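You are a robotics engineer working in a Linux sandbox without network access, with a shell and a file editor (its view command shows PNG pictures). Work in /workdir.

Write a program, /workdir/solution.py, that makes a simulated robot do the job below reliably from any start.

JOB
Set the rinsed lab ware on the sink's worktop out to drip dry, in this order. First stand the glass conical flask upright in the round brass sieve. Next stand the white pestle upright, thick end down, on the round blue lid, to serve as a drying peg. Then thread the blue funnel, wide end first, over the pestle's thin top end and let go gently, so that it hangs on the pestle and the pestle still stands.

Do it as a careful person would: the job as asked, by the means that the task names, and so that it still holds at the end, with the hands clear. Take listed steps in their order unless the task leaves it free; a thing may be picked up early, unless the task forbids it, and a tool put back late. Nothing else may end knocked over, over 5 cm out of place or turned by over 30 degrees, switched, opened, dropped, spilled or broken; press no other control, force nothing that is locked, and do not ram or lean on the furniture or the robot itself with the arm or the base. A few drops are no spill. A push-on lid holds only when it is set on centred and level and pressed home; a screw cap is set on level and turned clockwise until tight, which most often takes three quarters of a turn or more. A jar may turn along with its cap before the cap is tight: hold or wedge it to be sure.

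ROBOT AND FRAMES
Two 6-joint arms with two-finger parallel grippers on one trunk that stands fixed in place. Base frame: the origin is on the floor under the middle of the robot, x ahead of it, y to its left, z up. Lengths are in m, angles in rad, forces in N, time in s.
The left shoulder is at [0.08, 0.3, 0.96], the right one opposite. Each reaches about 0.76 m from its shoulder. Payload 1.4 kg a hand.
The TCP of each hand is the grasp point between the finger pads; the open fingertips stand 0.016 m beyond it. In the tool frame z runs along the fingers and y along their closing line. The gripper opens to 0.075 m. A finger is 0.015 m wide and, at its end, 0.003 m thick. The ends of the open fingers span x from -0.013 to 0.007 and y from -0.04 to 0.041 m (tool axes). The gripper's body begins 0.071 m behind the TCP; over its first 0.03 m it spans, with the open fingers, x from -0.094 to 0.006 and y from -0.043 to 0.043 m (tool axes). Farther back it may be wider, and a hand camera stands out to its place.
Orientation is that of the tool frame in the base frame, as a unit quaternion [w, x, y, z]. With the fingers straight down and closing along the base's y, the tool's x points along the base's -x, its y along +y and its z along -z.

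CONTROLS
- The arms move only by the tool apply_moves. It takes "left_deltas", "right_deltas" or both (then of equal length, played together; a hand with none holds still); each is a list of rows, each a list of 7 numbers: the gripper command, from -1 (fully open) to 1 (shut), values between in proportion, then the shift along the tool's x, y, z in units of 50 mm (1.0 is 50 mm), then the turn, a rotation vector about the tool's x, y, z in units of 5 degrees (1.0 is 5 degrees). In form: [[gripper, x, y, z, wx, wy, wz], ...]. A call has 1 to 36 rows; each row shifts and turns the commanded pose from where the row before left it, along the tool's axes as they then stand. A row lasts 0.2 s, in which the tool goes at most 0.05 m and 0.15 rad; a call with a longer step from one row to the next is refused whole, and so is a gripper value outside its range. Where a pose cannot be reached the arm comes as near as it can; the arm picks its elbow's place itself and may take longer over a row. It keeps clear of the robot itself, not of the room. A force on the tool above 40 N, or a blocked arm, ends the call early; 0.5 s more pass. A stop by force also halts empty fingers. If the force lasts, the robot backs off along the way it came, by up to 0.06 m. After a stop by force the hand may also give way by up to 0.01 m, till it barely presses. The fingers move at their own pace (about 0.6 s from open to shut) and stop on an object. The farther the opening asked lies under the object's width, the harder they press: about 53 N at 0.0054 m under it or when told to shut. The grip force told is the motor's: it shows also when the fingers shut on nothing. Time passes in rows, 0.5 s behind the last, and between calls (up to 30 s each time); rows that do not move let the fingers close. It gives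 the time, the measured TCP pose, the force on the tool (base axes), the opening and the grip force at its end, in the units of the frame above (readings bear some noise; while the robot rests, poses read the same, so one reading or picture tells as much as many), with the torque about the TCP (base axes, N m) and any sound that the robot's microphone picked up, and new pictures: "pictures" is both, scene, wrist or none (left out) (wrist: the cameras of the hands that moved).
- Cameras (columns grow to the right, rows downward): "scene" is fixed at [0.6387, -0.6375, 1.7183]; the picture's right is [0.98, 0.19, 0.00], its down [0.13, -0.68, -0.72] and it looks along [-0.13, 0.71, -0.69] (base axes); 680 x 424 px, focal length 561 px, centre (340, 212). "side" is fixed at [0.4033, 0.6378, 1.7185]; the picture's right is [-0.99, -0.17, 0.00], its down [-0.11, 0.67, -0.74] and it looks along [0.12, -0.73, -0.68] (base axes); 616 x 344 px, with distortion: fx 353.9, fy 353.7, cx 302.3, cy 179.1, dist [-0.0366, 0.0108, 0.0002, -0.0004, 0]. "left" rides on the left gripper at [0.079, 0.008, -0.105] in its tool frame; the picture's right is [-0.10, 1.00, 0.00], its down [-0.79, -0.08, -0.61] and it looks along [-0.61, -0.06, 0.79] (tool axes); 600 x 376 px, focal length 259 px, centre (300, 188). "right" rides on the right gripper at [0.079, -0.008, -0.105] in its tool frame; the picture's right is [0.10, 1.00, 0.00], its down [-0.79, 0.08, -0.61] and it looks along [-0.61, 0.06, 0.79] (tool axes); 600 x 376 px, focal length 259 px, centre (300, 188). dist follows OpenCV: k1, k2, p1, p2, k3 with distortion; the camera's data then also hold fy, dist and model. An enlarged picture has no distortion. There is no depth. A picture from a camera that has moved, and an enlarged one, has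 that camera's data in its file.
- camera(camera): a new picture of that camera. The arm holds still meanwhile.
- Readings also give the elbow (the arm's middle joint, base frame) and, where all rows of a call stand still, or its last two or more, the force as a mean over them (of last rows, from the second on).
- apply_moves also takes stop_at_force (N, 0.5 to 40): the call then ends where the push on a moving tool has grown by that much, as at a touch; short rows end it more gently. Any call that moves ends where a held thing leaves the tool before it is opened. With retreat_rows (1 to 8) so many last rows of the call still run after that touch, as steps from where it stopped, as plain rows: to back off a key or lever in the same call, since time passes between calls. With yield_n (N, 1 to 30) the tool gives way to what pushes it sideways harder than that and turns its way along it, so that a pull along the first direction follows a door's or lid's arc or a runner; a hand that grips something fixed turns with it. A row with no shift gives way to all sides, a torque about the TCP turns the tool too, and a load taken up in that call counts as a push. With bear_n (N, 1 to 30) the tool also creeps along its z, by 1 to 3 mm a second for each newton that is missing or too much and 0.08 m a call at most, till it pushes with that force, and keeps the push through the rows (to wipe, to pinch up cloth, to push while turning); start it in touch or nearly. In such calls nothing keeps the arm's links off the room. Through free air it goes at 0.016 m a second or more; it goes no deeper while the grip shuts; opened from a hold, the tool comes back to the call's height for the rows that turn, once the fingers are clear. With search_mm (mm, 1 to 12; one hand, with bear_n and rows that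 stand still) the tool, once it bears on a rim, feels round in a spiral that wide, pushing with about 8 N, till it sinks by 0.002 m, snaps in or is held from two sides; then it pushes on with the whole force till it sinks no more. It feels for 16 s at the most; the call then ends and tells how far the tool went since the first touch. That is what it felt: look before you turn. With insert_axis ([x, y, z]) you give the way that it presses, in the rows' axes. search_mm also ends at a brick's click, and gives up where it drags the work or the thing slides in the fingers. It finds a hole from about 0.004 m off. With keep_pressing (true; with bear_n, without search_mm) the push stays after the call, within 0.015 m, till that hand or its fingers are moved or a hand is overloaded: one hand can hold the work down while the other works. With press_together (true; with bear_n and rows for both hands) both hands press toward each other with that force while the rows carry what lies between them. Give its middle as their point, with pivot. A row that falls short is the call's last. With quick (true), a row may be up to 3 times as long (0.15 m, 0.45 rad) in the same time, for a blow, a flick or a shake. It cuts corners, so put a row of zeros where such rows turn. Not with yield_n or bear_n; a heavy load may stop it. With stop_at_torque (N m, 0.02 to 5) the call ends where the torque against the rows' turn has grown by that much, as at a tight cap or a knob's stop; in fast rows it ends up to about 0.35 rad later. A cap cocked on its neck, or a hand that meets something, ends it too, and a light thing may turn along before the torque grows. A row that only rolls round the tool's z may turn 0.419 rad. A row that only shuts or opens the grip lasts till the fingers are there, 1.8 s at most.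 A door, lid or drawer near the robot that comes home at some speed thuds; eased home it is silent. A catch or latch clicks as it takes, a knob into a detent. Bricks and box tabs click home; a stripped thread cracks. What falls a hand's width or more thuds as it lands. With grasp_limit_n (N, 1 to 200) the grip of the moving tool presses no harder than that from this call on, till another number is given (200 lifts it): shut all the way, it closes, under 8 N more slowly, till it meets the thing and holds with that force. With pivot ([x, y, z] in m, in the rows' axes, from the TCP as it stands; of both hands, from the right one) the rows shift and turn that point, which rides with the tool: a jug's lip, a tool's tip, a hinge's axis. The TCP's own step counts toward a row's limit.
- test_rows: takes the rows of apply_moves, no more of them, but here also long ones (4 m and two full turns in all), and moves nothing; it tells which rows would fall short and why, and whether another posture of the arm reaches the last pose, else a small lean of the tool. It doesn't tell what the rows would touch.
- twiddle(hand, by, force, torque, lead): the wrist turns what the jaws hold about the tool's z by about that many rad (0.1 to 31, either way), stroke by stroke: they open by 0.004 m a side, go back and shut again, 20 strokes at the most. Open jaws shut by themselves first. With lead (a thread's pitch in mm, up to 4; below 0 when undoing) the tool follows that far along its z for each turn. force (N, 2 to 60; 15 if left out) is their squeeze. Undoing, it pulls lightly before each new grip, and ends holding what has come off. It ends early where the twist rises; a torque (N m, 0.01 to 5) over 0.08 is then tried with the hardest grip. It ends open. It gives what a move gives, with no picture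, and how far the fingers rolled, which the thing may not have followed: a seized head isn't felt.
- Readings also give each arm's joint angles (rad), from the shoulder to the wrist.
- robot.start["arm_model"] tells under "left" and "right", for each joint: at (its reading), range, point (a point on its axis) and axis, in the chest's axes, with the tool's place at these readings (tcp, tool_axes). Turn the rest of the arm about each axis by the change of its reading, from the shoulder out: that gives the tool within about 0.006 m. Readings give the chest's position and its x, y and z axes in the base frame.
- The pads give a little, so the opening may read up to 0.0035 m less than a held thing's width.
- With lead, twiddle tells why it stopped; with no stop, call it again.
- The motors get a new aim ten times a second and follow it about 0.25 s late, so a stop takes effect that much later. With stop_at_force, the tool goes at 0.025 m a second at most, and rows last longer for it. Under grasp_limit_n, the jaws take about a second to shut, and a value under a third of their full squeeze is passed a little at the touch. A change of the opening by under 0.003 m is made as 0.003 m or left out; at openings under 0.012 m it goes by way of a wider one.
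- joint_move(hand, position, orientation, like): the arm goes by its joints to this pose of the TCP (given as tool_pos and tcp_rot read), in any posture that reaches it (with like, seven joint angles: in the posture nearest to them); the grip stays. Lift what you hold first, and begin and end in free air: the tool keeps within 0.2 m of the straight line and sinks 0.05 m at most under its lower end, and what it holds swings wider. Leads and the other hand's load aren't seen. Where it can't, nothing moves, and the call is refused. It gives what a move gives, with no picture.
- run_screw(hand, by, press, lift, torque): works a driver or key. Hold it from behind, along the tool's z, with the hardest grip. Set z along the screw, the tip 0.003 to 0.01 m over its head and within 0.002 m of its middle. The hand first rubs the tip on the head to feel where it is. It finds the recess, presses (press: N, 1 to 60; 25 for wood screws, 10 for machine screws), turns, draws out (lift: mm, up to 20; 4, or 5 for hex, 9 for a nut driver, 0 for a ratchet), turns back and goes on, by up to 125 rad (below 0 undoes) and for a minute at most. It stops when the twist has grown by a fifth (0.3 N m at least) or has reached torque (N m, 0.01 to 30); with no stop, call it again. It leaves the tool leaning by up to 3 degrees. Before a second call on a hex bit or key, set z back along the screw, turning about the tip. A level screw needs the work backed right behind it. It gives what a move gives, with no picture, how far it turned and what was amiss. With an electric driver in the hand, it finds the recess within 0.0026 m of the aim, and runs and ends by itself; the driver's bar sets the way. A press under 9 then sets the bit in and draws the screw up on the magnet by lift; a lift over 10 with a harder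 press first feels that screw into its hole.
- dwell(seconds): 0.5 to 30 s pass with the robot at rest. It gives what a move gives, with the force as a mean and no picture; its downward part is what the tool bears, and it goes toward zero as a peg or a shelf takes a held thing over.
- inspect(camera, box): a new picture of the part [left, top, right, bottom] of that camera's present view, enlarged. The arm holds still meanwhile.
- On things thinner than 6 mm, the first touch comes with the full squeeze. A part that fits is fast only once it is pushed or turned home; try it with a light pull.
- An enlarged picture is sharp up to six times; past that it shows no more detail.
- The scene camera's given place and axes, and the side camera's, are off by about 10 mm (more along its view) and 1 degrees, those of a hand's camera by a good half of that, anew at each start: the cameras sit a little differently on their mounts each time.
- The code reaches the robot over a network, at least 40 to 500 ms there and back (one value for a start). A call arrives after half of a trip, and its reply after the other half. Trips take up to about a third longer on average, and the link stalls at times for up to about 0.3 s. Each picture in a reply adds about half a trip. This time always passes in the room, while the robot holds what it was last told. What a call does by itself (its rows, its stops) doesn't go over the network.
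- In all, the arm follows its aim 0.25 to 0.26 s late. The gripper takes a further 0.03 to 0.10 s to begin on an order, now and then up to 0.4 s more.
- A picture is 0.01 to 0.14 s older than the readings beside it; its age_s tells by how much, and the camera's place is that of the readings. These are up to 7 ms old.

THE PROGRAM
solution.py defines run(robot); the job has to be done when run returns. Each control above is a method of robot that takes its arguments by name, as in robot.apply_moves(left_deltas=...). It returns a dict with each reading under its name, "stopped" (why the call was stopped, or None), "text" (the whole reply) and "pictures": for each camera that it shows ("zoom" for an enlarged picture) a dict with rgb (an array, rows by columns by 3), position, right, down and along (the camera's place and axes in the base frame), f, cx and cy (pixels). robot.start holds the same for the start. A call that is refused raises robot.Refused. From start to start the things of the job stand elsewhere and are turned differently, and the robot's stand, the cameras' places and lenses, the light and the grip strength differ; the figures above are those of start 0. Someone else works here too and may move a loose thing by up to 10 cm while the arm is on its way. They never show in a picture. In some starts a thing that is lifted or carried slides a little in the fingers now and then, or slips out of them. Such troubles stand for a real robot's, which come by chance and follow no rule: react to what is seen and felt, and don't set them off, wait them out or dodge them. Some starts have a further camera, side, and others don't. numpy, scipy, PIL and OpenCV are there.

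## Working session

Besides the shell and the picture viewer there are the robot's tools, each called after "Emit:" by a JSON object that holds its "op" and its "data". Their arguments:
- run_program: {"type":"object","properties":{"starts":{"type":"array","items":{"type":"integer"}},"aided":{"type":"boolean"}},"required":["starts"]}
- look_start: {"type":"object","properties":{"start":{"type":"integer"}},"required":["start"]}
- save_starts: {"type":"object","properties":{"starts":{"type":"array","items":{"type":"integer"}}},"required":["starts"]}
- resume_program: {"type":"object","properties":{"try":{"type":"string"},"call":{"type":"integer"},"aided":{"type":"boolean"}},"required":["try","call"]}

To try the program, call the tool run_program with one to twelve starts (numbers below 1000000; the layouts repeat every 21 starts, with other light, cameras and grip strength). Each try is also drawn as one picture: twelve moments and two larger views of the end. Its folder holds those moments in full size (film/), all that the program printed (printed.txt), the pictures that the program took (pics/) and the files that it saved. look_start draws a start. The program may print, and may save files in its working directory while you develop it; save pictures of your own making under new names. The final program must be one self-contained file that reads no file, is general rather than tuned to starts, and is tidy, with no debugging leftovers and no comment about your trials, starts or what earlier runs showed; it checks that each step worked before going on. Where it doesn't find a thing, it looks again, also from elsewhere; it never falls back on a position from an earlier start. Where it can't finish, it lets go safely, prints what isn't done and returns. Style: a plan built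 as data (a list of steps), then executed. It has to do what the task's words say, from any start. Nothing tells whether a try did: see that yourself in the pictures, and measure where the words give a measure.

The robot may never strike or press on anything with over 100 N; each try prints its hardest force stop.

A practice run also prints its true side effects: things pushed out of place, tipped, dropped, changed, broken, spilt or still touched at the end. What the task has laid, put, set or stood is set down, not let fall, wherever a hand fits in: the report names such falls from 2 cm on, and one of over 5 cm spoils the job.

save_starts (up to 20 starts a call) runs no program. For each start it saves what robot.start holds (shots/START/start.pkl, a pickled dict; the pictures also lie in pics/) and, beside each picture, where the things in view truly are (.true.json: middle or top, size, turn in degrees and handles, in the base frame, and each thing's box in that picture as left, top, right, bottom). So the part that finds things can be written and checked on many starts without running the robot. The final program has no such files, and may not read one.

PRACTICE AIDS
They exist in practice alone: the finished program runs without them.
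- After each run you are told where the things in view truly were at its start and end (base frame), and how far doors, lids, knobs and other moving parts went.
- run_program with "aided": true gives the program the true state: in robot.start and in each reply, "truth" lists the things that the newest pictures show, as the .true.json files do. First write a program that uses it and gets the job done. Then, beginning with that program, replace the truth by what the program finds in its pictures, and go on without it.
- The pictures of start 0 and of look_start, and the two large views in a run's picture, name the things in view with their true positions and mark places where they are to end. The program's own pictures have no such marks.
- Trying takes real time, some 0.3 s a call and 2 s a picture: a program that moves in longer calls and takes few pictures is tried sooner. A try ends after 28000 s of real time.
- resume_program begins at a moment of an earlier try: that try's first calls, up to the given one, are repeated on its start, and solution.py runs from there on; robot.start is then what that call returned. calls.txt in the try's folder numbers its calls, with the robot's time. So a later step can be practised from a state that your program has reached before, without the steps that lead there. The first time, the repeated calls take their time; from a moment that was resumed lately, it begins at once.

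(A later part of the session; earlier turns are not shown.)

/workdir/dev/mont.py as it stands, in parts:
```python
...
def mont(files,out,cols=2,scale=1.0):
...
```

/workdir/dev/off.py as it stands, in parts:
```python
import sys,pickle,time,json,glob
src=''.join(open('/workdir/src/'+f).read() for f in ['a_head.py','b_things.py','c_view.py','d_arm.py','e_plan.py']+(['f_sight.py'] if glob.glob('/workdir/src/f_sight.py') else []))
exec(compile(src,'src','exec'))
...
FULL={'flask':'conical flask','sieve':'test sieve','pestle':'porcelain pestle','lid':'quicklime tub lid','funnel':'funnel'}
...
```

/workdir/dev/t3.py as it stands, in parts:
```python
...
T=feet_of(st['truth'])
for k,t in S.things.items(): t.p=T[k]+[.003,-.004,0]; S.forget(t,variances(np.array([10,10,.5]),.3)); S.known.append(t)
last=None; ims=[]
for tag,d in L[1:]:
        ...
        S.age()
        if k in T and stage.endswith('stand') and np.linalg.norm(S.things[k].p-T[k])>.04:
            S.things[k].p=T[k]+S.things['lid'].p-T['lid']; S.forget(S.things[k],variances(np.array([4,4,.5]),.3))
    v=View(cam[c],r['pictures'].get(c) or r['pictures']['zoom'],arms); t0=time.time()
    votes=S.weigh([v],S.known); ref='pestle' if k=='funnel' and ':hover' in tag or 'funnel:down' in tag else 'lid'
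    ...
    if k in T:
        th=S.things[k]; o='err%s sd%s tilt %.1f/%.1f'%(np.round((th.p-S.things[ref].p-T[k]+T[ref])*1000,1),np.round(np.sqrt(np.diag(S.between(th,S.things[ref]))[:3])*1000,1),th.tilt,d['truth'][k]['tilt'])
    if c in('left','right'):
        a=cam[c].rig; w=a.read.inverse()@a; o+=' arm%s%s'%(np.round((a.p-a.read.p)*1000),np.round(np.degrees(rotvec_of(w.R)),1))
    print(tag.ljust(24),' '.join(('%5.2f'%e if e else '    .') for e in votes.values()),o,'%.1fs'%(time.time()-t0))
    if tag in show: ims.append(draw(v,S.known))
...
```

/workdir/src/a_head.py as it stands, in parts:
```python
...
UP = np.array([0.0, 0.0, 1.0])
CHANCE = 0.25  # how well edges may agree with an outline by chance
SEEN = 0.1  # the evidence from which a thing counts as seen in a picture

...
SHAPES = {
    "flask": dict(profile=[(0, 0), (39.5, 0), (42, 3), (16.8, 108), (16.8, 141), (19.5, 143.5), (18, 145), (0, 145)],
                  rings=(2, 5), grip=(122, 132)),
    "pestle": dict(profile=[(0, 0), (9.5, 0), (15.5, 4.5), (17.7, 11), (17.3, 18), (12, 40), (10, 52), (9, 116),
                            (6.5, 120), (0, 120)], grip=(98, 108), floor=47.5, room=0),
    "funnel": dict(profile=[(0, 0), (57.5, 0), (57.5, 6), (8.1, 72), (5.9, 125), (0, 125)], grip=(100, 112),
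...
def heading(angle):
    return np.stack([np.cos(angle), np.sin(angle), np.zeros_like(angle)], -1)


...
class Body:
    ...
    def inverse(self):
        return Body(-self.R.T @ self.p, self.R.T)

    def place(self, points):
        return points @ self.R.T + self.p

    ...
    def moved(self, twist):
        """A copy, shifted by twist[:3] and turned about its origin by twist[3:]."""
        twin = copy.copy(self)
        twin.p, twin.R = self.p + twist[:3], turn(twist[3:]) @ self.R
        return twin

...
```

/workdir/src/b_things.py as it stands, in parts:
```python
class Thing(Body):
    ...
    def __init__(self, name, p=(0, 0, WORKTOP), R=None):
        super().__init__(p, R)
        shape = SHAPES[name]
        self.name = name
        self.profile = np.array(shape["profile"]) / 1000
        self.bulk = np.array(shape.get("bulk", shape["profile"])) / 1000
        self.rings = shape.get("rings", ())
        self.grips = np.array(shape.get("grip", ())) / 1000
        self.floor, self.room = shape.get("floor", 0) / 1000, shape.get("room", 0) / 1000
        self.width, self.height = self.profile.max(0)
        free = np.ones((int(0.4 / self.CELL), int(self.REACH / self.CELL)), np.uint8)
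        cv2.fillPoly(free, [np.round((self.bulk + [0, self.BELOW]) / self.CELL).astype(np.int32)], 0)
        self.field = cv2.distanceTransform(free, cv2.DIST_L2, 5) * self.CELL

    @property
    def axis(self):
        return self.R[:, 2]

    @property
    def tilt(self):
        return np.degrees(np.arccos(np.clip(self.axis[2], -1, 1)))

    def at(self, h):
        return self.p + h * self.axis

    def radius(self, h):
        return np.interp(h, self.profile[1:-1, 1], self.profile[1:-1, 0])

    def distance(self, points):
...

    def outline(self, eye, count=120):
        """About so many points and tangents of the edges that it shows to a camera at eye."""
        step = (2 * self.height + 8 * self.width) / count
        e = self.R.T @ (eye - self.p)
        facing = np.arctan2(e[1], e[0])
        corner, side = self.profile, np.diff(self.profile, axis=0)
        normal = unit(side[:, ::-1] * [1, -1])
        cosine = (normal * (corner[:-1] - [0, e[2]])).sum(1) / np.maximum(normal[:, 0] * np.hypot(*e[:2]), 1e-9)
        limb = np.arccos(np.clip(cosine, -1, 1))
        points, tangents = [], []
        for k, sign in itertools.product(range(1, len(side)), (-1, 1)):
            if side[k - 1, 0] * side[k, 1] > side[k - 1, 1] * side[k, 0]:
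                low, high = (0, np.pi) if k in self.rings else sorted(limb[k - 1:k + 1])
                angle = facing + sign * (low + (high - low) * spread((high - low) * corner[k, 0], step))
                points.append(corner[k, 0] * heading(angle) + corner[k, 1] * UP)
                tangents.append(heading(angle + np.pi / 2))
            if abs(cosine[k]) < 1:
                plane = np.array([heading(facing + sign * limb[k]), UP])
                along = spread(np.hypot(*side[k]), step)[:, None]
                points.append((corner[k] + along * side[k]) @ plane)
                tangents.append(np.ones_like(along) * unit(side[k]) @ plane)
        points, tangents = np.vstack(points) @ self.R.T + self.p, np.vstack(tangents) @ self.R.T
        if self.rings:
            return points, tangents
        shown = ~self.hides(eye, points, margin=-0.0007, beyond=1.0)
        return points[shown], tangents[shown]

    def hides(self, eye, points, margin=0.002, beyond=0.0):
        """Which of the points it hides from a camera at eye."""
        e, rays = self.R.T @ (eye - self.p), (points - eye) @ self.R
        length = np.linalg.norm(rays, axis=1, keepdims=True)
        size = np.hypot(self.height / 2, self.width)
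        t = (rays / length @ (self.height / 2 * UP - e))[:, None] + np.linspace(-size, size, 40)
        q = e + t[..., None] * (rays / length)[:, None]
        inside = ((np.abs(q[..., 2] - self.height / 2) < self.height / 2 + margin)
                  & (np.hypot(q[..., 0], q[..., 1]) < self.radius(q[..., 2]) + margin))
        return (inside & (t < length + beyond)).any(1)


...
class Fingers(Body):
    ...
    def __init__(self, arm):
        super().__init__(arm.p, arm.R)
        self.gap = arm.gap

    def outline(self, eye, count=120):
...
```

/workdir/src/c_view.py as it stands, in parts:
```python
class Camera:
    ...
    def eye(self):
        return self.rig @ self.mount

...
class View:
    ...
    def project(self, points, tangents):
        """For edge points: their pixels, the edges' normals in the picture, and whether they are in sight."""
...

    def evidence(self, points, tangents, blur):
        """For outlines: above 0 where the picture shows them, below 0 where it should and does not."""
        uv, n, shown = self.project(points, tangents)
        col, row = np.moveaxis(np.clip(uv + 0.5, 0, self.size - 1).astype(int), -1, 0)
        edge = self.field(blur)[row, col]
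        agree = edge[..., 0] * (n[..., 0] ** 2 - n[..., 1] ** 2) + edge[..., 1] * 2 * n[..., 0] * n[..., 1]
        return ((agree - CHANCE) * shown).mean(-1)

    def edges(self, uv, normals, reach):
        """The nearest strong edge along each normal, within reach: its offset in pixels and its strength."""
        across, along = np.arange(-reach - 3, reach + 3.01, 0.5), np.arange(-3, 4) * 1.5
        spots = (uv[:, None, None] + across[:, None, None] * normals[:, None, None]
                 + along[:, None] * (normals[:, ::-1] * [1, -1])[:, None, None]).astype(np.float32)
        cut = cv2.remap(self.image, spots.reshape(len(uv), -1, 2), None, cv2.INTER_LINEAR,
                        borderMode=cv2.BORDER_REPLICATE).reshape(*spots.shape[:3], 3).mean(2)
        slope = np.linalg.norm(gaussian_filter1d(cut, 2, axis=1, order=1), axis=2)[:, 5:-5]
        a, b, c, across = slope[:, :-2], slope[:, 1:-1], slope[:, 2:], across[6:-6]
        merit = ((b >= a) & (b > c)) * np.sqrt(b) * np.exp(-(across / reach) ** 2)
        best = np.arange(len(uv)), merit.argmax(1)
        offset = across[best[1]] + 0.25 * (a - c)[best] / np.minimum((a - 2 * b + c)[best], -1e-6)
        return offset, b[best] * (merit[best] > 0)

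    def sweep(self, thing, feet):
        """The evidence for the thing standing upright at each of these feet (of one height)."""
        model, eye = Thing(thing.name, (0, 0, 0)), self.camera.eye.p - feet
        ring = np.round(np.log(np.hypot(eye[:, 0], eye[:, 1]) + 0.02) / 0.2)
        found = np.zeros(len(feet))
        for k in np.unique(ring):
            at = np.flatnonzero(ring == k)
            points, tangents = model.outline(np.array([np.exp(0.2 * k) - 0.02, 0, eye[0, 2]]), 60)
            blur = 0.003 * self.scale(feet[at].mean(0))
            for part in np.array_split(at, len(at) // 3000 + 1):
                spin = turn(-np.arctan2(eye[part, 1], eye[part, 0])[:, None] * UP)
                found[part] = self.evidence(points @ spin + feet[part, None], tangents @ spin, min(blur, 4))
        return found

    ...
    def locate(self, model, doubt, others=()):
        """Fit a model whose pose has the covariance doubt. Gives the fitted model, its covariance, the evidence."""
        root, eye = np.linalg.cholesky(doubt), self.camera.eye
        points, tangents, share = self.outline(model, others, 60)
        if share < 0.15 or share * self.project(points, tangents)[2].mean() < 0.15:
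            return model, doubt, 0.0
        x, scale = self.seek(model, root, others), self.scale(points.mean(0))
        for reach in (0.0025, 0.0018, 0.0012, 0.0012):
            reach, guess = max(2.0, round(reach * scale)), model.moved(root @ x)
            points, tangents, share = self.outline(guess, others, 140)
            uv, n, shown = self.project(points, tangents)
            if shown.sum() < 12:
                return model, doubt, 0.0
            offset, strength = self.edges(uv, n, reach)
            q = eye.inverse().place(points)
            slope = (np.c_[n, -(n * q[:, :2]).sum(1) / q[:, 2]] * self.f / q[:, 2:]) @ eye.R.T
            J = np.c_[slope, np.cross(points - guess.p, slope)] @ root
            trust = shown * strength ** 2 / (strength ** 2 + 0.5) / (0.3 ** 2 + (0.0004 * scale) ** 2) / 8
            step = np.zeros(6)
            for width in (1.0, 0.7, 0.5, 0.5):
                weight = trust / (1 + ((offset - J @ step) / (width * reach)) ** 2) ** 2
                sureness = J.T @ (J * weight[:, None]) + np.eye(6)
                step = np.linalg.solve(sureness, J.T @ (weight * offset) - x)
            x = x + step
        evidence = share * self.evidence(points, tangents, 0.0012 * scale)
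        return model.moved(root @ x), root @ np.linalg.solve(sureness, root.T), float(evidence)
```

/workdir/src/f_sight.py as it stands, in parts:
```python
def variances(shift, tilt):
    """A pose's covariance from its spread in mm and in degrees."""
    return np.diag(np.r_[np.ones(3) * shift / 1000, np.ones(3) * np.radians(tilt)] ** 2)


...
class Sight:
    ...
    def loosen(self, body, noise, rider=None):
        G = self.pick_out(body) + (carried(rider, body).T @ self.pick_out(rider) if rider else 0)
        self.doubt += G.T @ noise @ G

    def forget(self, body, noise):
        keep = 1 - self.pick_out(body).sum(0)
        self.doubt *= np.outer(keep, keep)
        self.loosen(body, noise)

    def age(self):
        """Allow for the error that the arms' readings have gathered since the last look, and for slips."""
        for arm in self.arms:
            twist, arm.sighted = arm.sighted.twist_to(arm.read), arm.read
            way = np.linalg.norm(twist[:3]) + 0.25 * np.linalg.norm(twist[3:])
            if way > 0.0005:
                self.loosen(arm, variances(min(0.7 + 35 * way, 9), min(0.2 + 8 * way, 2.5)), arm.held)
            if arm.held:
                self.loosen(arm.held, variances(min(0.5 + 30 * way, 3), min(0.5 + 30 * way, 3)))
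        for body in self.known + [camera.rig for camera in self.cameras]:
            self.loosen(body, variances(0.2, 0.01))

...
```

View /tmp/a.png

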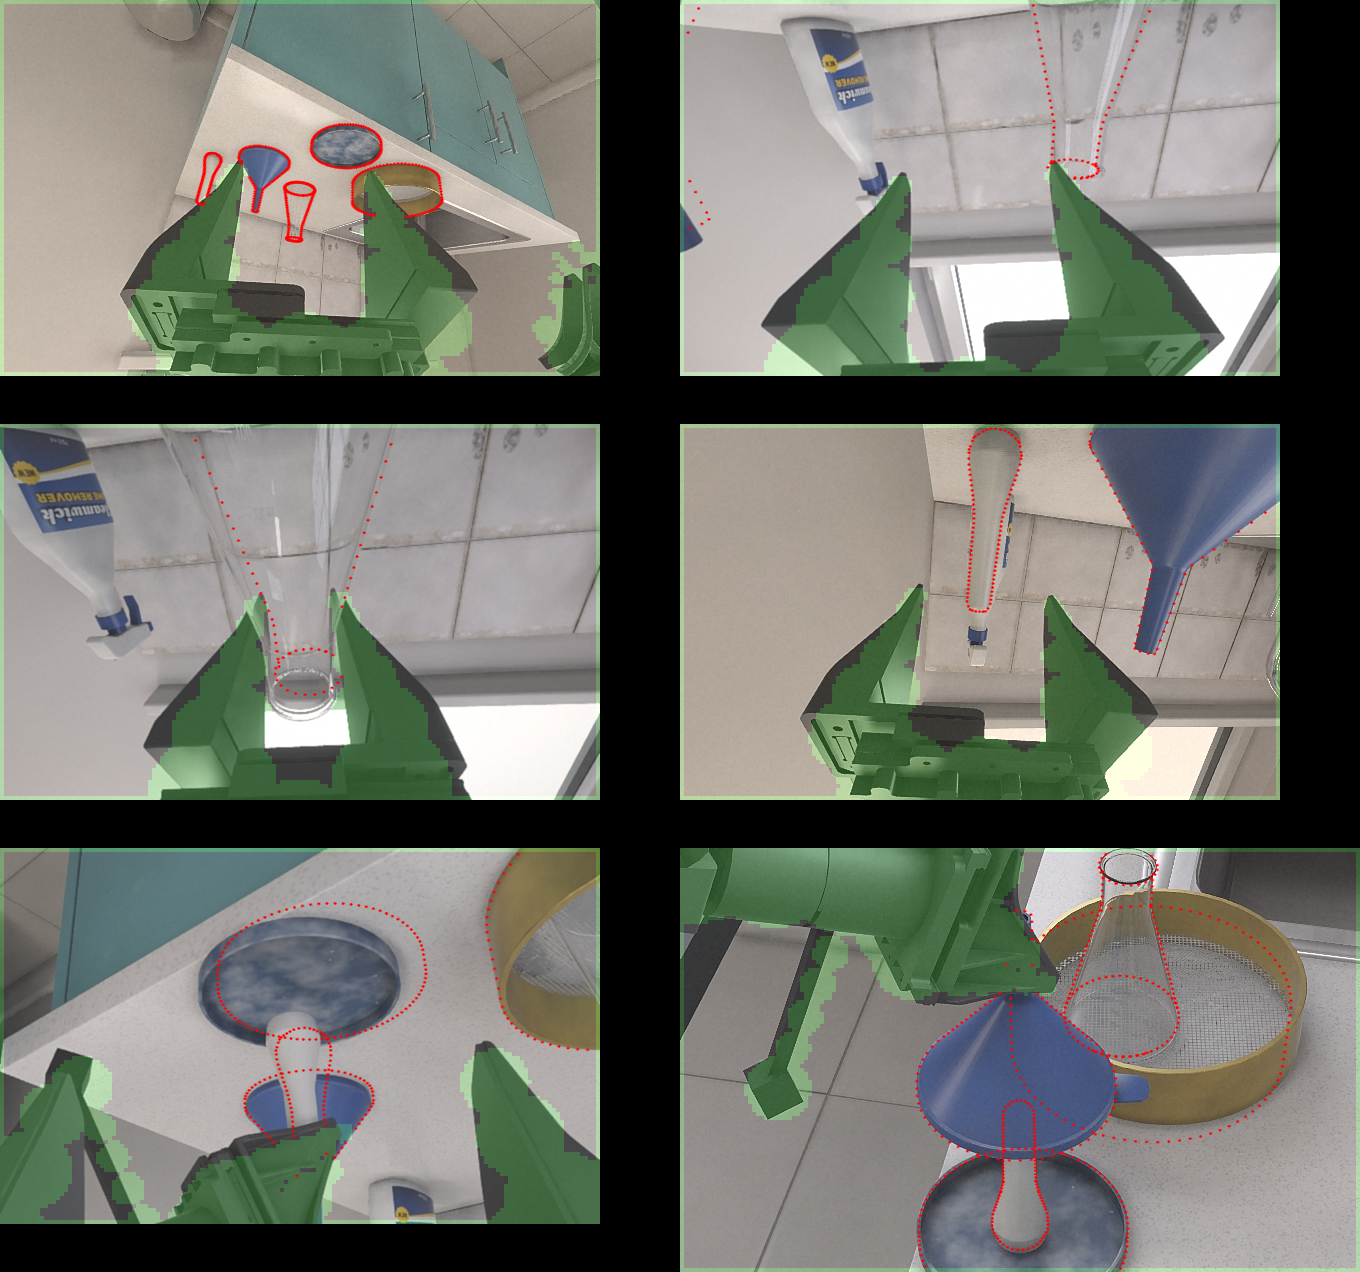

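```bash
cd /workdir; python - <<'E'
s=open('src/b_things.py').read()
s=s.replace('''        shown = ~self.hides(eye, points, margin=-0.0007, beyond=1.0)
        return points[shown], tangents[shown]

    def hides(self, eye, points, margin=0.002, beyond=0.0):
        """Which of the points it hides from a camera at eye."""
        e, rays = self.R.T @ (eye - self.p), (points - eye) @ self.R
        length = np.linalg.norm(rays, axis=1, keepdims=True)
        size = np.hypot(self.height / 2, self.width)
        t = (rays / length @ (self.height / 2 * UP - e))[:, None] + np.linspace(-size, size, 40)
        q = e + t[..., None] * (rays / length)[:, None]
        inside = ((np.abs(q[..., 2] - self.height / 2) < self.height / 2 + margin)
                  & (np.hypot(q[..., 0], q[..., 1]) < self.radius(q[..., 2]) + margin))
        return (inside & (t < length + beyond)).any(1)
''','''        shown = ~self.pierced(eye, points, -0.0007)[0].any(1)
        return points[shown], tangents[shown]

    def pierced(self, eye, points, margin):
        """For samples along the rays from eye: whether they are inside, their radii, and how far towards the point."""
        e, rays = self.R.T @ (eye - self.p), (points - eye) @ self.R
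        length = np.linalg.norm(rays, axis=1, keepdims=True)
        size = np.hypot(self.height / 2, self.width)
        t = (rays / length @ (self.height / 2 * UP - e))[:, None] + np.linspace(-size, size, 40)
        q = e + t[..., None] * (rays / length)[:, None]
        r, h = np.hypot(q[..., 0], q[..., 1]), q[..., 2]
        return (np.abs(h - self.height / 2) < self.height / 2 + margin) & (r < self.radius(h) + margin), r, t / length

    def hides(self, eye, points):
        """Which of the points it hides from a camera at eye; a dish does so with its wall alone."""
        inside, r, way = self.pierced(eye, points, 0.002)
        return (inside & (way > 0) & (way < 1) & (r > (self.width - 0.006 if self.room else -1))).any(1)
''')
s=s.replace('''        self.rings = shape.get("rings", ())''','''        self.rings, self.faintest = shape.get("rings", ()), shape.get("faintest", 0.62)''')
s=s.replace("        self.gap = arm.gap\n","        self.gap, self.faintest = arm.gap, 0.5\n")
open('src/b_things.py','w').write(s)
s=open('src/a_head.py').read()
s=s.replace("rings=(2, 5), grip=(122, 132))","rings=(2, 5), grip=(122, 132), faintest=0.28)").replace("floor=47.5, room=0)","floor=47.5, room=0, faintest=0.4)")
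s=s.replace("CHANCE = 0.25  # how well edges may agree with an outline by chance\n","").replace("SEEN = 0.1 ","SEEN = 0.03 ")
open('src/a_head.py','w').write(s)
s=open('src/c_view.py').read()
s=s.replace("def evidence(self, points, tangents, blur):","def evidence(self, points, tangents, blur, least=0.25):").replace("agree - CHANCE","agree - least")
s=s.replace("self.evidence(points, tangents, 0.0012 * scale)","self.evidence(points, tangents, 0.0012 * scale, model.faintest)")
open('src/c_view.py','w').write(s)
s=open('dev/t3.py').read()
s=s.replace('''        if k in T and stage.endswith('stand') and np.linalg.norm(S.things[k].p-T[k])>.04:
            S.things[k].p=T[k]+S.things['lid'].p-T['lid']; S.forget(S.things[k],variances(np.array([4,4,.5]),.3))
''','''        for j in T:
            if not any(a.held is S.things[j] for a in arms) and j in PREV and np.linalg.norm(PREV[j]-T[j])>.003:
                print('moved',j,(T[j]-PREV[j])*1000); S.things[j].p+=T[j]-PREV[j]; S.loosen(S.things[j],variances(np.array([4,4,.5]),.3))
        PREV=dict(T)
''').replace("last=None;","last=None; PREV={};").replace("    print(tag.ljust(24)","    if 'down' not in tag: print(tag.ljust(24)").replace(",'%.1fs'%(time.time()-t0)","")
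open('dev/t3.py','w').write(s)
E
cd dev; python t3.py 0 flask:stand:left flask:near:left flask:at:left flask:lift:left flask:hoverzoom:side flask:hoverzoom:right
```

```text
survey:scene              0.34  0.27  0.35  0.40  0.32 
survey:left               0.34  0.32  0.37  0.15  0.25  arm[-6.  4. -0.][ 0.2  1.4 -0.3]
survey:right              0.19  0.26  0.36  0.17  0.24  arm[-3. -8.  2.][ 3.6  2.1 -0.3]
moved flask [19. 72.  0.]
flask:stand:scene        -0.02  0.18  0.35  0.48  0.29 err[4.4 2.7 0. ] sd[1.2 2.8 1.1] tilt 0.3/0.0
flask:stand:left             .     .     .  0.10     . err[4.3 2.9 0.1] sd[1.1 2.6 1.1] tilt 0.3/0.0 arm[ -5.   3. -11.][ 0.9  3.  -1.8]
moved sieve [20. 21.  0.]
flask:near:left              .     .     .  0.14     . err[4.2 3.2 0.1] sd[1.2 2.6 1.2] tilt 0.3/0.0 arm[-10.  -1. -21.][ 0.4  3.1 -1. ]
moved sieve [3. 0. 0.]
flask:at:left                .     .     .  0.27     . err[4.2 3.  0.2] sd[1.2 2.6 1.2] tilt 0.3/0.0 arm[-12.   2. -32.][ 1.6  2.1 -0.1]
flask:shut:scene          0.10  0.27  0.36  0.30  0.29 err[ 6.9  4.2 -5.9] sd[1.2 3.1 2.1] tilt 2.4/0.0
flask:shut:left              .     .     .  0.26     . err[ 6.1 -0.6 -0.3] sd[1.1 2.7 1.3] tilt 1.7/0.0 arm[-11.   3. -33.][ 1.1  1.8 -0.5]
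moved sieve [-11.   0.   0.]
flask:lift:scene          0.19  0.29  0.36  0.31  0.29 err[ 0.7 -0.6  3.6] sd[1.2 3.3 2.4] tilt 4.3/5.0
flask:lift:left              .     .     .  0.22     . err[ 0.7 -0.4  3.7] sd[1.2 3.  2. ] tilt 4.2/5.0 arm[-11.   5. -29.][ 0.7  1.7 -1.4]
flask:hover:scene         0.27  0.29  0.36  0.22  0.26 err[-3.1 -6.3 14. ] sd[2.  3.3 2.9] tilt 4.7/5.0
flask:hover:side          0.24  0.28 -0.15  0.10  0.29 err[-4.2  0.4  8.6] sd[1.7 1.2 1.1] tilt 4.8/5.0
flask:hover:left             .  0.11     .  0.25 -0.10 err[-4.1  0.3  8.8] sd[1.7 1.1 1.1] tilt 4.8/5.0 arm[-16.   4. -24.][-0.8  0.3 -2.9]
flask:hover:right         0.22  0.34  0.36  0.03  0.35 err[-4.6  1.7  7.9] sd[1.6 0.7 0.7] tilt 4.7/5.0 arm[ 2. -8.  3.][ 3.7  2.5 -0.6]
flask:hoverzoom:scene     0.20     .     .  0.43     . err[-4.6  1.8  8. ] sd[1.6 0.6 0.7] tilt 4.7/5.0
flask:hoverzoom:side      0.13     . -0.12  0.08     . err[-4.6  1.8  8. ] sd[1.6 0.6 0.7] tilt 4.7/5.0
flask:hoverzoom:right     0.26     .     .  0.20     . err[-4.6  1.7  7.9] sd[1.6 0.6 0.6] tilt 4.7/5.0 arm[ 2. -8.  3.][ 3.7  2.5 -0.6]
flask:open:scene          0.18  0.27  0.36  0.10  0.28 err[ 1.7 -0.7  6.3] sd[1.7 2.7 2.4] tilt 0.5/0.0
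flask:open:right          0.24  0.34  0.36 -0.15  0.35 err[ 1.7 -0.5  6.3] sd[1.7 2.7 2.3] tilt 0.5/0.0 arm[ 2. -8.  3.][ 3.6  2.5 -0.6]
flask:back:scene          0.26  0.29  0.36  0.17  0.28 err[ 1.7 -2.3  7.7] sd[1.6 2.5 2.1] tilt 0.5/0.0
pestle:stand:scene        0.29  0.11  0.04  0.20  0.19 err[ 1.6 -3.5  1.2] sd[1.7 1.8 0.9] tilt 0.5/0.0
pestle:stand:right           .  0.18     .     .  0.24 err[ 1.3 -3.6  1. ] sd[1.7 1.8 0.9] tilt 0.5/0.0 arm[ 2. -1. -9.][3.1 2.7 0.5]
pestle:near:right            .  0.14     .     .  0.31 err[ 1.3 -3.6  0.9] sd[1.7 1.8 0.9] tilt 0.5/0.0 arm[ 2. -0. -9.][3.3 2.6 0.6]
pestle:at:right              .  0.10     .     .  0.40 err[ 1.3 -3.5  0.8] sd[1.7 1.8 0.9] tilt 0.5/0.0 arm[ 2. -0. -9.][3.5 2.7 0.7]
pestle:shut:scene         0.29     .  0.13  0.20  0.04 err[ 0.7 -7.9  0.7] sd[1.8 2.2 2.5] tilt 2.8/2.0
pestle:shut:right            .  0.10     .     .  0.17 err[ 0.9 -6.2 -2.4] sd[1.7 1.8 1.1] tilt 2.7/2.0 arm[  2.  -0. -10.][3.5 2.8 0.7]
pestle:lift:scene         0.29  0.06  0.02  0.21  0.08 err[-2.  -6.9  0.7] sd[1.8 2.3 2.8] tilt 1.4/4.0
pestle:lift:right            .  0.11     .     .  0.22 err[-1.9 -6.  -1.1] sd[1.8 1.8 1.2] tilt 1.1/4.0 arm[  2.  -0. -11.][3.2 2.8 0.7]
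pestle:hover:scene        0.28  0.27  0.33  0.19  0.20 err[-0.8 -4.9  2.5] sd[1.3 5.2 6.4] tilt 1.5/4.0
pestle:hover:side         0.28  0.28  0.32  0.17  0.21 err[-1.1 -4.1  0.8] sd[0.4 0.8 0.7] tilt 2.7/4.0
pestle:hover:right        0.17  0.15  0.07 -0.00  0.28 err[-1.2 -3.8  0.9] sd[0.4 0.6 0.6] tilt 2.9/4.0 arm[ 3. -3. -9.][ 3.4  2.8 -0.2]
pestle:hover:left         0.29  0.10  0.33 -0.01  0.09 err[-1.3 -3.6  0.9] sd[0.4 0.4 0.4] tilt 3.2/4.0 arm[-4.  7. -0.][ 0.4  1.5 -0.2]
pestle:hoverzoom:scene    0.14  0.16  0.31  0.08  0.22 err[-1.3 -3.6  0.9] sd[0.3 0.4 0.4] tilt 3.2/4.0
pestle:hoverzoom:side     0.04  0.27  0.30  0.01  0.19 err[-1.2 -3.5  0.9] sd[0.3 0.4 0.4] tilt 3.2/4.0
pestle:hoverzoom:left     0.11  0.19  0.31     .  0.22 err[-1.2 -3.5  0.8] sd[0.3 0.3 0.3] tilt 3.2/4.0 arm[-4.  6. -1.][ 0.3  1.5 -0.2]
moved pestle [ 1. -3.  0.]
pestle:open:scene         0.29  0.29  0.27  0.19  0.08 err[0.7 0.4 0.4] sd[0.7 2.4 2.8] tilt 0.8/0.0
pestle:open:left          0.30  0.00  0.33  0.14  0.14 err[ 0.3  0.5 -0.4] sd[0.5 0.6 0.6] tilt 1.1/0.0 arm[-4.  5.  0.][ 0.3  1.5 -0.2]
pestle:back:scene         0.29  0.29  0.27  0.21  0.34 err[ 0.1  0.6 -0.3] sd[0.4 0.6 0.6] tilt 0.9/0.0
funnel:stand:scene        0.25  0.21     .  0.19  0.01 err[ 1.7 -2.   1.2] sd[0.9 1.3 0.7] tilt 0.6/0.0
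funnel:stand:right        0.03  0.22     .     .     . err[ 1.7 -2.   1.2] sd[0.9 1.3 0.7] tilt 0.6/0.0 arm[ 3. -2. -8.][3.2 2.9 0.6]
funnel:near:right            .  0.21     .     .     . err[ 1.7 -2.   1.2] sd[1.  1.3 0.8] tilt 0.6/0.0 arm[ 4. -2. -8.][2.8 3.  0.4]
funnel:at:right              .  0.22     .     .     . err[ 1.6 -2.1  1.2] sd[1.  1.3 0.8] tilt 0.6/0.0 arm[ 4. -1. -8.][3.5 3.  0.7]
funnel:shut:scene         0.18  0.10  0.02  0.19     . err[ 1.9 -2.6  2.4] sd[1.  1.9 2.1] tilt 1.0/0.0
funnel:shut:right            .  0.17     .     .     . err[ 1.9 -1.9  1.5] sd[1.  1.4 1. ] tilt 0.9/0.0 arm[ 3. -1. -8.][3.5 3.  0.7]
funnel:lift:scene         0.12  0.08  0.04  0.10     . err[-0.7 -3.5  6.3] sd[1.  1.8 2. ] tilt 1.6/2.0
funnel:lift:right            .  0.17     .     .     . err[-0.8 -3.4  6.2] sd[1.  1.7 1.7] tilt 1.6/2.0 arm[ 3. -2. -9.][3.5 2.9 0.4]
funnel:hover:scene        0.18  0.04  0.31  0.19  0.29 err[-0.9  2.   0.4] sd[0.9 3.1 2.8] tilt 1.5/2.0
funnel:hover:side         0.28  0.08  0.30  0.22  0.30 err[-0.5 -1.5  3.7] sd[0.7 1.4 0.7] tilt 1.5/2.0
funnel:hover:right           .  0.14     .  0.13     . err[-0.6 -1.4  3.7] sd[0.7 1.4 0.7] tilt 1.5/2.0 arm[ 4. -3. -9.][3.1 2.6 0.3]
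funnel:hover:left         0.30  0.21  0.34  0.15  0.38 err[-0.4 -1.5  3.9] sd[0.7 0.8 0.5] tilt 1.5/2.0 arm[-5.  5. -0.][ 0.3  1.7 -0.2]
funnel:hoverzoom:scene    0.18  0.13  0.16  0.26  0.28 err[-0.3 -1.5  3.8] sd[0.6 0.8 0.5] tilt 1.5/2.0
funnel:hoverzoom:side        .  0.19  0.14     .  0.32 err[-0.5 -1.7  4. ] sd[0.6 0.8 0.4] tilt 1.4/2.0
funnel:hoverzoom:left     0.06  0.21  0.13     .  0.33 err[-0.5 -1.7  3.9] sd[0.6 0.6 0.4] tilt 1.3/2.0 arm[-4.  5.  0.][ 0.3  1.8 -0.2]
funnel:open:scene         0.22  0.09  0.21  0.21     . err[1.2 1.4 2.8] sd[0.7 2.3 2.5] tilt 3.9/1.0
funnel:open:left          0.31  0.05  0.25  0.16  0.12 err[1.  0.6 3.9] sd[0.5 0.6 0.5] tilt 2.9/1.0 arm[-4.  6.  0.][ 0.3  1.7 -0.2]
funnel:back:scene         0.28  0.10  0.22  0.21     . err[1.2 0.3 3.7] sd[0.4 0.6 0.5] tilt 3.1/1.0
end:scene                 0.28  0.21  0.22  0.20     . 
end:left                  0.31  0.20  0.25  0.16  0.12  arm[-4.  6.  0.][ 0.4  1.7 -0.2]
end:right                 0.11  0.21  0.25 -0.02  0.06  arm[-7. -5.  3.][ 4.1  1.9 -0.7]
```

View /tmp/a.png

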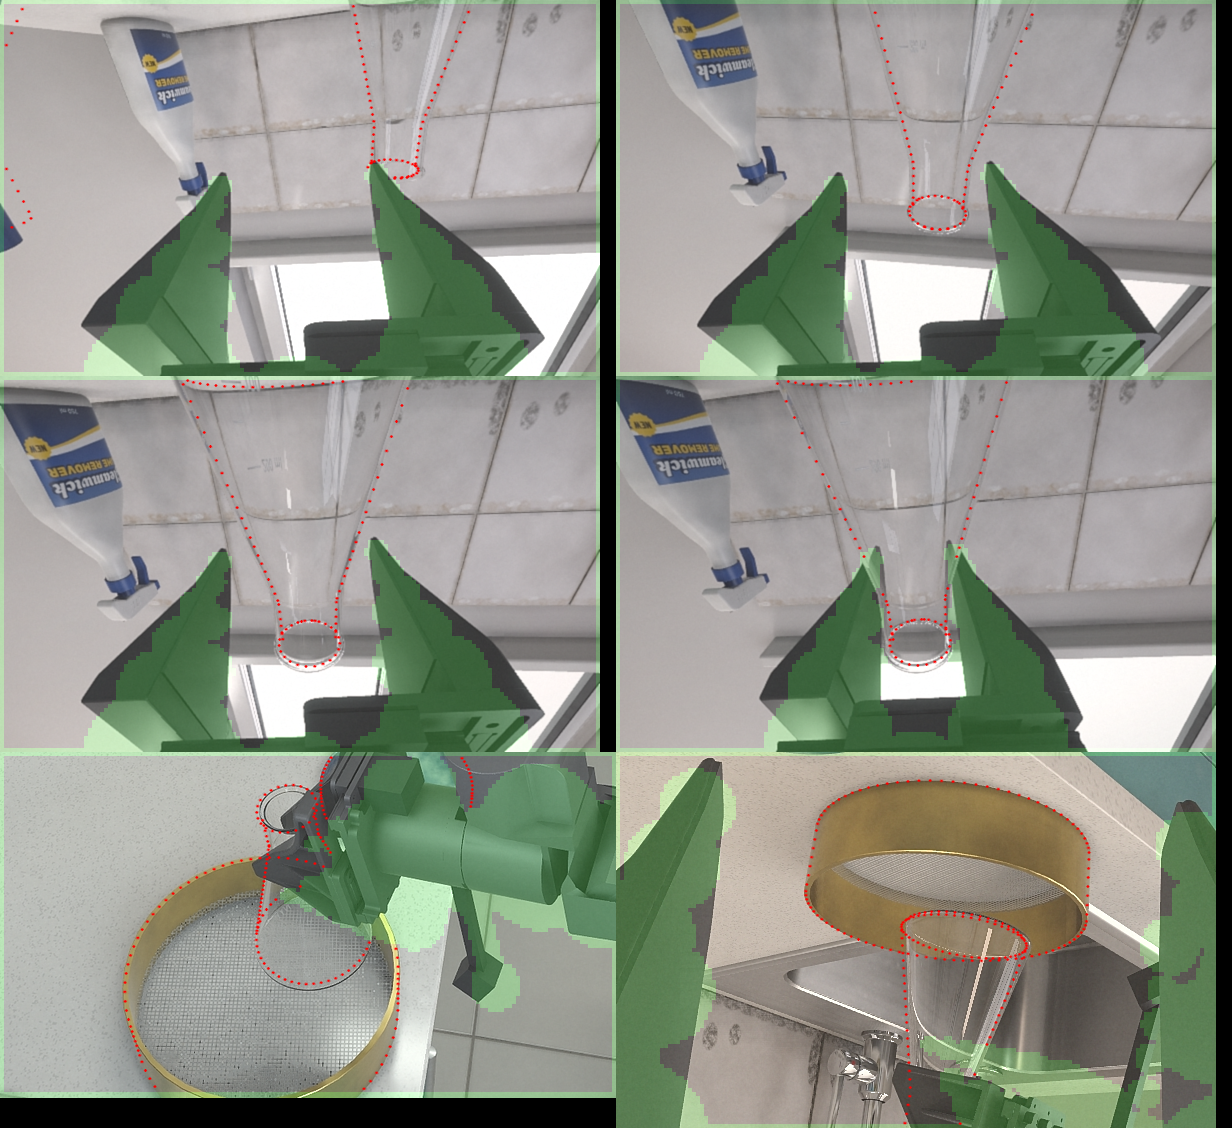

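```bash
cd /workdir/dev; python - <<'E'
from off import *
d=dict(pickle.load(open('../runs/008_start0/log.pkl','rb')))
ims=[]
for t,box in (('flask:stand:left',(310,0,490,200)),('flask:near:left',(230,40,410,250)),('flask:at:left',(220,100,400,310))):
    im=d[t]['r']['pictures']['left']['rgb'][box[1]:box[3],box[0]:box[2]].astype(float)
    im=np.clip((im-np.median(im))*3+128,0,255).astype(np.uint8)
    ims.append(cv2.resize(im,None,fx=2.7,fy=2.7,interpolation=cv2.INTER_CUBIC))
mont(ims,'/tmp/a.png',3,1)
E
```

```text
(no output)
```

View /tmp/a.png

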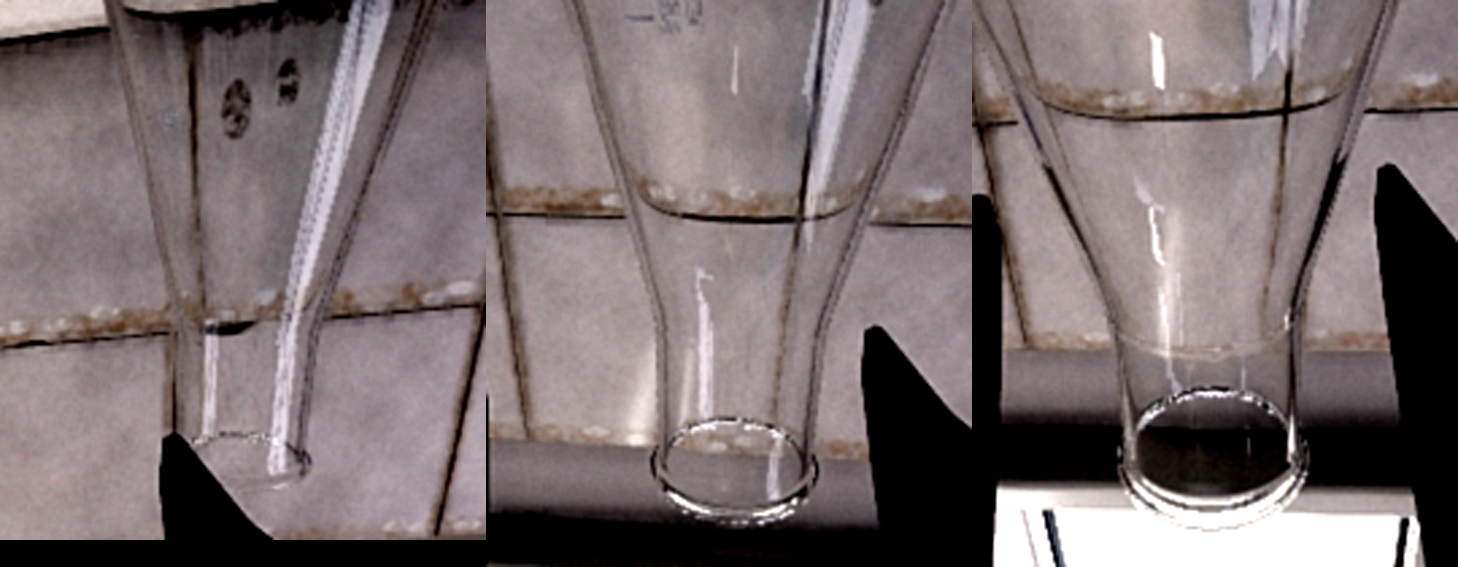

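```bash
cd /workdir; python - <<'E'
s=open('src/a_head.py').read()
s=s.replace('''profile=[(0, 0), (39.5, 0), (42, 3), (16.8, 108), (16.8, 141), (19.5, 143.5), (18, 145), (0, 145)],
                  rings=(2, 5), grip=(122, 132), faintest=0.28)''','''profile=[(0, 0), (41, 1.5), (15.9, 108), (15.9, 141), (17.7, 143.3), (0, 143.3)],
                  rings=(1, 4), grip=(122, 132), faintest=0.28, band=1.2)''')
open('src/a_head.py','w').write(s)
s=open('src/b_things.py').read()
s=s.replace('''        self.floor, self.room = shape.get("floor", 0) / 1000, shape.get("room", 0) / 1000''','''        self.floor, self.room, self.band = (shape.get(key, 0) / 1000 for key in ("floor", "room", "band"))''')
s=s.replace("self.gap, self.faintest = arm.gap, 0.5","self.gap, self.faintest, self.band = arm.gap, 0.5, 0")
open('src/b_things.py','w').write(s)
s=open('src/c_view.py').read()
a=s.index('    def edges('); b=s.index('    def sweep(')
s=s[:a]+'''    def edges(self, uv, normals, reach, band):
        """The nearest strong edge, or band of edges, along each normal: its offset in pixels and its strength."""
        pad = int(6 + 4 * band)
        across, along = np.arange(-2 * reach - pad, 2 * reach + pad + 1) / 2, np.arange(-3, 4) * 1.5
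        spots = (uv[:, None, None] + across[:, None, None] * normals[:, None, None]
                 + along[:, None] * (normals[:, ::-1] * [1, -1])[:, None, None]).astype(np.float32)
        cut = cv2.remap(self.image, spots.reshape(len(uv), -1, 2), None, cv2.INTER_LINEAR,
                        borderMode=cv2.BORDER_REPLICATE).reshape(*spots.shape[:3], 3).mean(2)
        slope = np.linalg.norm(gaussian_filter1d(cut, 2, axis=1, order=1), axis=2)
        slope = gaussian_filter1d(slope, 2 * band + 0.1, axis=1)[:, pad - 1:1 - pad]
        a, b, c, across = slope[:, :-2], slope[:, 1:-1], slope[:, 2:], across[pad:-pad]
        merit = ((b >= a) & (b > c)) * np.sqrt(b) * np.exp(-(across / reach) ** 2)
        best = np.arange(len(uv)), merit.argmax(1)
        offset = across[best[1]] + 0.25 * (a - c)[best] / np.minimum((a - 2 * b + c)[best], -1e-6)
        return offset, b[best] * (merit[best] > 0)

'''+s[b:]
a=s.index("        for reach in (0.0025, 0.0018")
s=s[:a]+'''        error = np.hypot(0.3, (0.0004 + 0.5 * model.band) * scale)
        for reach in np.array([0.0025, 0.0018, 0.0012, 0.0012]) + model.band:
            reach, guess = max(2, round(reach * scale)), model.moved(root @ x)
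            points, tangents, share = self.outline(guess, others, 140)
            uv, n, shown = self.project(points, tangents)
            if shown.sum() < 12:
                return model, doubt, 0.0
            offset, strength = self.edges(uv, n, reach, model.band * scale)
            q = eye.inverse().place(points)
            slope = (np.c_[n, -(n * q[:, :2]).sum(1) / q[:, 2]] * self.f / q[:, 2:]) @ eye.R.T
            swell = np.sign(((uv - uv[shown].mean(0)) * n).sum(1))
            J = np.c_[np.c_[slope, np.cross(points - guess.p, slope)] @ root, 0.7 * error * swell]
            trust = shown * strength ** 2 / (strength ** 2 + 0.5) / error ** 2 / 8
            step = np.zeros(7)
            for width in (1.0, 0.7, 0.5, 0.5):
                weight = trust / (1 + ((offset - J @ step) / (width * reach)) ** 2) ** 2
                unsure = np.linalg.inv(J.T @ (J * weight[:, None]) + np.eye(7))
                step = unsure @ (J.T @ (weight * offset) - np.r_[x, 0])
            x = x + step[:6]
        evidence = share * self.evidence(points, tangents, 0.0012 * scale, model.faintest)
        return model.moved(root @ x), root @ unsure[:6, :6] @ root.T, float(evidence)
'''
s=s.replace('''            swell = np.sign(((uv - uv[shown].mean(0)) * n).sum(1))''','''            swell = np.sign(((points - guess.middle) * slope).sum(1))''')
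open('src/c_view.py','w').write(s)
s=open('src/b_things.py').read()
s=s.replace('''    @property
    def tilt(self):''','''    @property
    def middle(self):
        return self.at(self.height / 2)

    @property
    def tilt(self):''')
s=s.replace('''    def outline(self, eye, count=120):
        points, tangents = [], []
        for sign in (-1, 1):''','''    @property
    def middle(self):
        return self.p

    def outline(self, eye, count=120):
        points, tangents = [], []
        for sign in (-1, 1):''')
open('src/b_things.py','w').write(s)
s=open('src/f_sight.py').read()
s=s.replace("variances(min(0.7 + 35 * way, 9), min(0.2 + 8 * way, 2.5))","variances(min(0.7 + 30 * way, 7), min(0.2 + 5 * way, 1.5))")
open('src/f_sight.py','w').write(s)
s=open('dev/off.py').read()
s+='''
HALF={'flask':.0725,'sieve':.025,'pestle':.06,'lid':.006,'funnel':.0625}
def mids_of(tr):
    out={}
    if isinstance(tr,dict): tr=list(tr.values())
    for k,n in FULL.items():
        for t in tr:
            if t['name']==n and 'centre' in t:
                p=np.array(t['centre'])
                if k=='funnel': p-=0.01*heading(np.radians(t['yaw']))
                out[k]=p
    return out
def undist(p):
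    if 'dist' not in p: return p
    K=np.array([[p['f'],0,p['cx']-.5],[0,p['fy'],p['cy']-.5],[0,0,1]]); N=K.copy(); N[1,1]=p['f']
    return dict(p,rgb=cv2.undistort(p['rgb'],K,np.array(p['dist']),None,N))
'''
open('dev/off.py','w').write(s)
s=open('dev/t3.py').read()
s=s.replace("(th.p-S.things[ref].p-T[k]+T[ref])","(th.at(HALF[k])-S.things[ref].at(HALF[ref])-mids_of(d['truth'])[k]+mids_of(d['truth'])[ref])").replace("r['pictures'].get(c) or r['pictures']['zoom']","undist(r['pictures'].get(c) or r['pictures']['zoom'])")
s=s.replace("if 'down' not in tag:","if 'down' not in tag and (c in('left','right') or 'back' in tag):")
open('dev/t3.py','w').write(s)
E
cd dev; python t3.py 0 flask:near:left flask:at:left; python -c "
import pickle
d=pickle.load(open('../runs/008_start0/log.pkl','rb'))
print(dict(d)['funnel:hover:scene']['truth']['funnel'],dict(d)['flask:hover:scene']['truth']['flask'])"
```

```text
survey:left               0.34  0.32  0.37  0.16  0.29  arm[-3.  2.  2.][ 0.3  1.9 -0.6]
survey:right              0.19  0.26  0.36  0.20  0.23  arm[ 1. -7.  3.][ 3.4  2.5 -0.3]
moved flask [19. 72.  0.]
flask:stand:left             .     .     .  0.12     . err[ 6.8 -0.7  0.7] sd[1.3 2.7 1.3] tilt 0.1/0.0 arm[ 2.  2. -8.][ 0.9  2.7 -1. ]
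moved sieve [20. 21.  0.]
flask:near:left              .     .     .  0.17     . err[ 6.6 -0.3  0.7] sd[1.3 2.7 1.3] tilt 0.1/0.0 arm[  5.  -3. -12.][ 0.2  2.6 -0.8]
moved sieve [3. 0. 0.]
flask:at:left                .     .     .  0.22     . err[ 6.6 -0.5  0.7] sd[1.3 2.7 1.3] tilt 0.1/0.0 arm[  7.  -2. -13.][ 0.5  2.4 -0.5]
flask:shut:left              .     .     .  0.23     . err[ 6.9 -1.   1.1] sd[1.3 2.9 1.8] tilt 0.9/0.0 arm[  8.  -2. -12.][ 0.6  2.4 -0.7]
moved sieve [-11.   0.   0.]
flask:lift:left              .     .     .  0.24     . err[ 6.7 -3.2  3.7] sd[1.3 3.4 2.5] tilt 4.0/5.0 arm[  8.   0. -10.][ 0.6  2.8 -0.8]
flask:hover:left             .  0.11     .  0.21  0.11 err[0.1 0.2 1.3] sd[1.8 2.7 2.4] tilt 4.4/5.0 arm[ 1.  0. -8.][ 0.7  2.  -0. ]
flask:hover:right         0.21  0.34  0.36  0.13  0.36 err[ 0.  -0.3  2.4] sd[1.8 1.1 1. ] tilt 4.3/5.0 arm[ 4. -7.  3.][ 3.6  2.7 -0.7]
flask:hoverzoom:right     0.26     .     .  0.19     . err[-0.1 -0.4  2.3] sd[1.7 0.9 0.9] tilt 4.4/5.0 arm[ 4. -6.  2.][ 3.6  2.6 -0.6]
flask:open:right          0.23  0.35  0.37 -0.08  0.34 err[4.  0.8 3.5] sd[1.8 3.3 2.9] tilt 2.2/0.0 arm[ 5. -7.  2.][ 3.5  2.6 -0.7]
flask:back:scene          0.27  0.30  0.36  0.21  0.30 err[4.  1.2 3.2] sd[1.7 3.2 2.8] tilt 1.7/0.0
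pestle:stand:right           .  0.17     .     .  0.25 err[ 1.1 -2.   0.1] sd[1.7 1.8 1. ] tilt 0.7/0.0 arm[ 3.  1. -9.][2.4 2.2 0.3]
pestle:near:right            .  0.14     .     .  0.34 err[ 1.1 -2.  -0. ] sd[1.7 1.8 1. ] tilt 0.7/0.0 arm[ 3.  2. -9.][2.5 2.  0.4]
pestle:at:right              .  0.10     .     .  0.42 err[ 1.1 -2.  -0.2] sd[1.7 1.8 1. ] tilt 0.7/0.0 arm[ 3.  2. -9.][2.7 2.1 0.4]
pestle:shut:right            .  0.10     .     .  0.18 err[-2.1 -6.1 -3.9] sd[1.7 1.8 1.3] tilt 2.8/2.0 arm[  3.   1. -10.][2.7 2.2 0.4]
pestle:lift:right            .  0.11     .     .  0.23 err[-1.7 -5.7 -3.9] sd[1.7 1.8 1.3] tilt 0.9/4.0 arm[  2.   1. -11.][2.5 2.2 0.5]
pestle:hover:right        0.15  0.16  0.08  0.14  0.27 err[-0.9 -1.5 -1.2] sd[0.4 0.6 0.6] tilt 1.9/4.0 arm[ 4. -3. -9.][ 3.3  3.  -0.2]
pestle:hover:left         0.29  0.09  0.33  0.16  0.14 err[-0.7 -0.9 -1.3] sd[0.4 0.5 0.4] tilt 2.4/4.0 arm[-3.  6.  1.][ 0.5  1.7 -0.4]
pestle:hoverzoom:left     0.10  0.19  0.32     .  0.25 err[-0.7 -0.7 -1.5] sd[0.2 0.3 0.3] tilt 2.4/4.0 arm[-3.  6.  2.][ 0.5  1.8 -0.4]
moved pestle [ 1. -3.  0.]
pestle:open:left          0.31  0.01  0.34  0.17  0.16 err[-0.6  2.9  3. ] sd[0.6 0.7 0.7] tilt 1.5/0.0 arm[-2.  6.  2.][ 0.6  1.8 -0.4]
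pestle:back:scene         0.29  0.29  0.26  0.25  0.38 err[-0.3  2.3  2.9] sd[0.4 0.6 0.6] tilt 1.5/0.0
funnel:stand:right        0.03  0.23     .     .     . err[ 1.4 -2.2  0.9] sd[0.9 1.3 0.7] tilt 0.3/0.0 arm[ 2. -0. -8.][ 3.   3.5 -0.1]
funnel:near:right            .  0.21     .     .     . err[ 1.4 -2.2  0.9] sd[0.9 1.3 0.8] tilt 0.3/0.0 arm[ 2. -1. -8.][ 2.9  3.5 -0. ]
funnel:at:right              .  0.22     .     .     . err[ 1.3 -2.2  0.9] sd[1.  1.3 0.8] tilt 0.3/0.0 arm[ 2.  0. -9.][2.9 3.4 0. ]
funnel:shut:right            .  0.17     .     .     . err[ 1.3 -2.5  0.2] sd[1.  1.4 1. ] tilt 0.6/0.0 arm[ 2.  0. -9.][2.9 3.3 0. ]
funnel:lift:right            .  0.16     .     .     . err[ 0.7 -2.8  1.9] sd[1.1 1.7 1.8] tilt 1.8/2.0 arm[ 2. -0. -9.][2.9 3.2 0. ]
funnel:hover:right           .  0.13     .  0.13     . err[ 1.  -2.5  0. ] sd[0.7 1.4 0.7] tilt 1.6/2.0 arm[ 4. -1. -8.][ 3.9  3.7 -0.1]
funnel:hover:left         0.30  0.20  0.33  0.14  0.34 err[ 1.1 -1.3  0. ] sd[0.7 0.9 0.6] tilt 1.6/2.0 arm[-4.  6.  1.][ 0.4  1.9 -0.3]
funnel:hoverzoom:left     0.06  0.21  0.13     .  0.32 err[ 0.7 -1.   0.3] sd[0.6 0.6 0.5] tilt 1.5/2.0 arm[-4.  6.  1.][ 0.4  1.9 -0.4]
funnel:open:left          0.30  0.06  0.25  0.13  0.10 err[-1.4  2.9  2.5] sd[0.5 0.6 0.5] tilt 3.0/1.0 arm[-4.  6.  1.][ 0.5  1.8 -0.3]
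funnel:back:scene         0.28  0.14  0.21  0.23     . err[-0.7  3.1  2.3] sd[0.4 0.5 0.5] tilt 2.7/1.0
end:left                  0.30  0.20  0.25  0.13  0.11  arm[-3.  7.  1.][ 0.5  1.8 -0.3]
end:right                 0.11  0.18  0.25 -0.02  0.05  arm[-6. -2.  3.][ 4.2  2.  -0.6]
{'name': 'funnel', 'centre': [0.512, 0.006, 1.111], 'size': [0.135, 0.115, 0.125], 'yaw': 11.0, 'tilt': 2, 'foot_top_z': [1.047, 1.176]} {'name': 'conical flask', 'centre': [0.533, 0.204, 1.058], 'size': [0.084, 0.084, 0.145], 'yaw': 42.0, 'tilt': 5, 'foot_top_z': [0.981, 1.135]}
```

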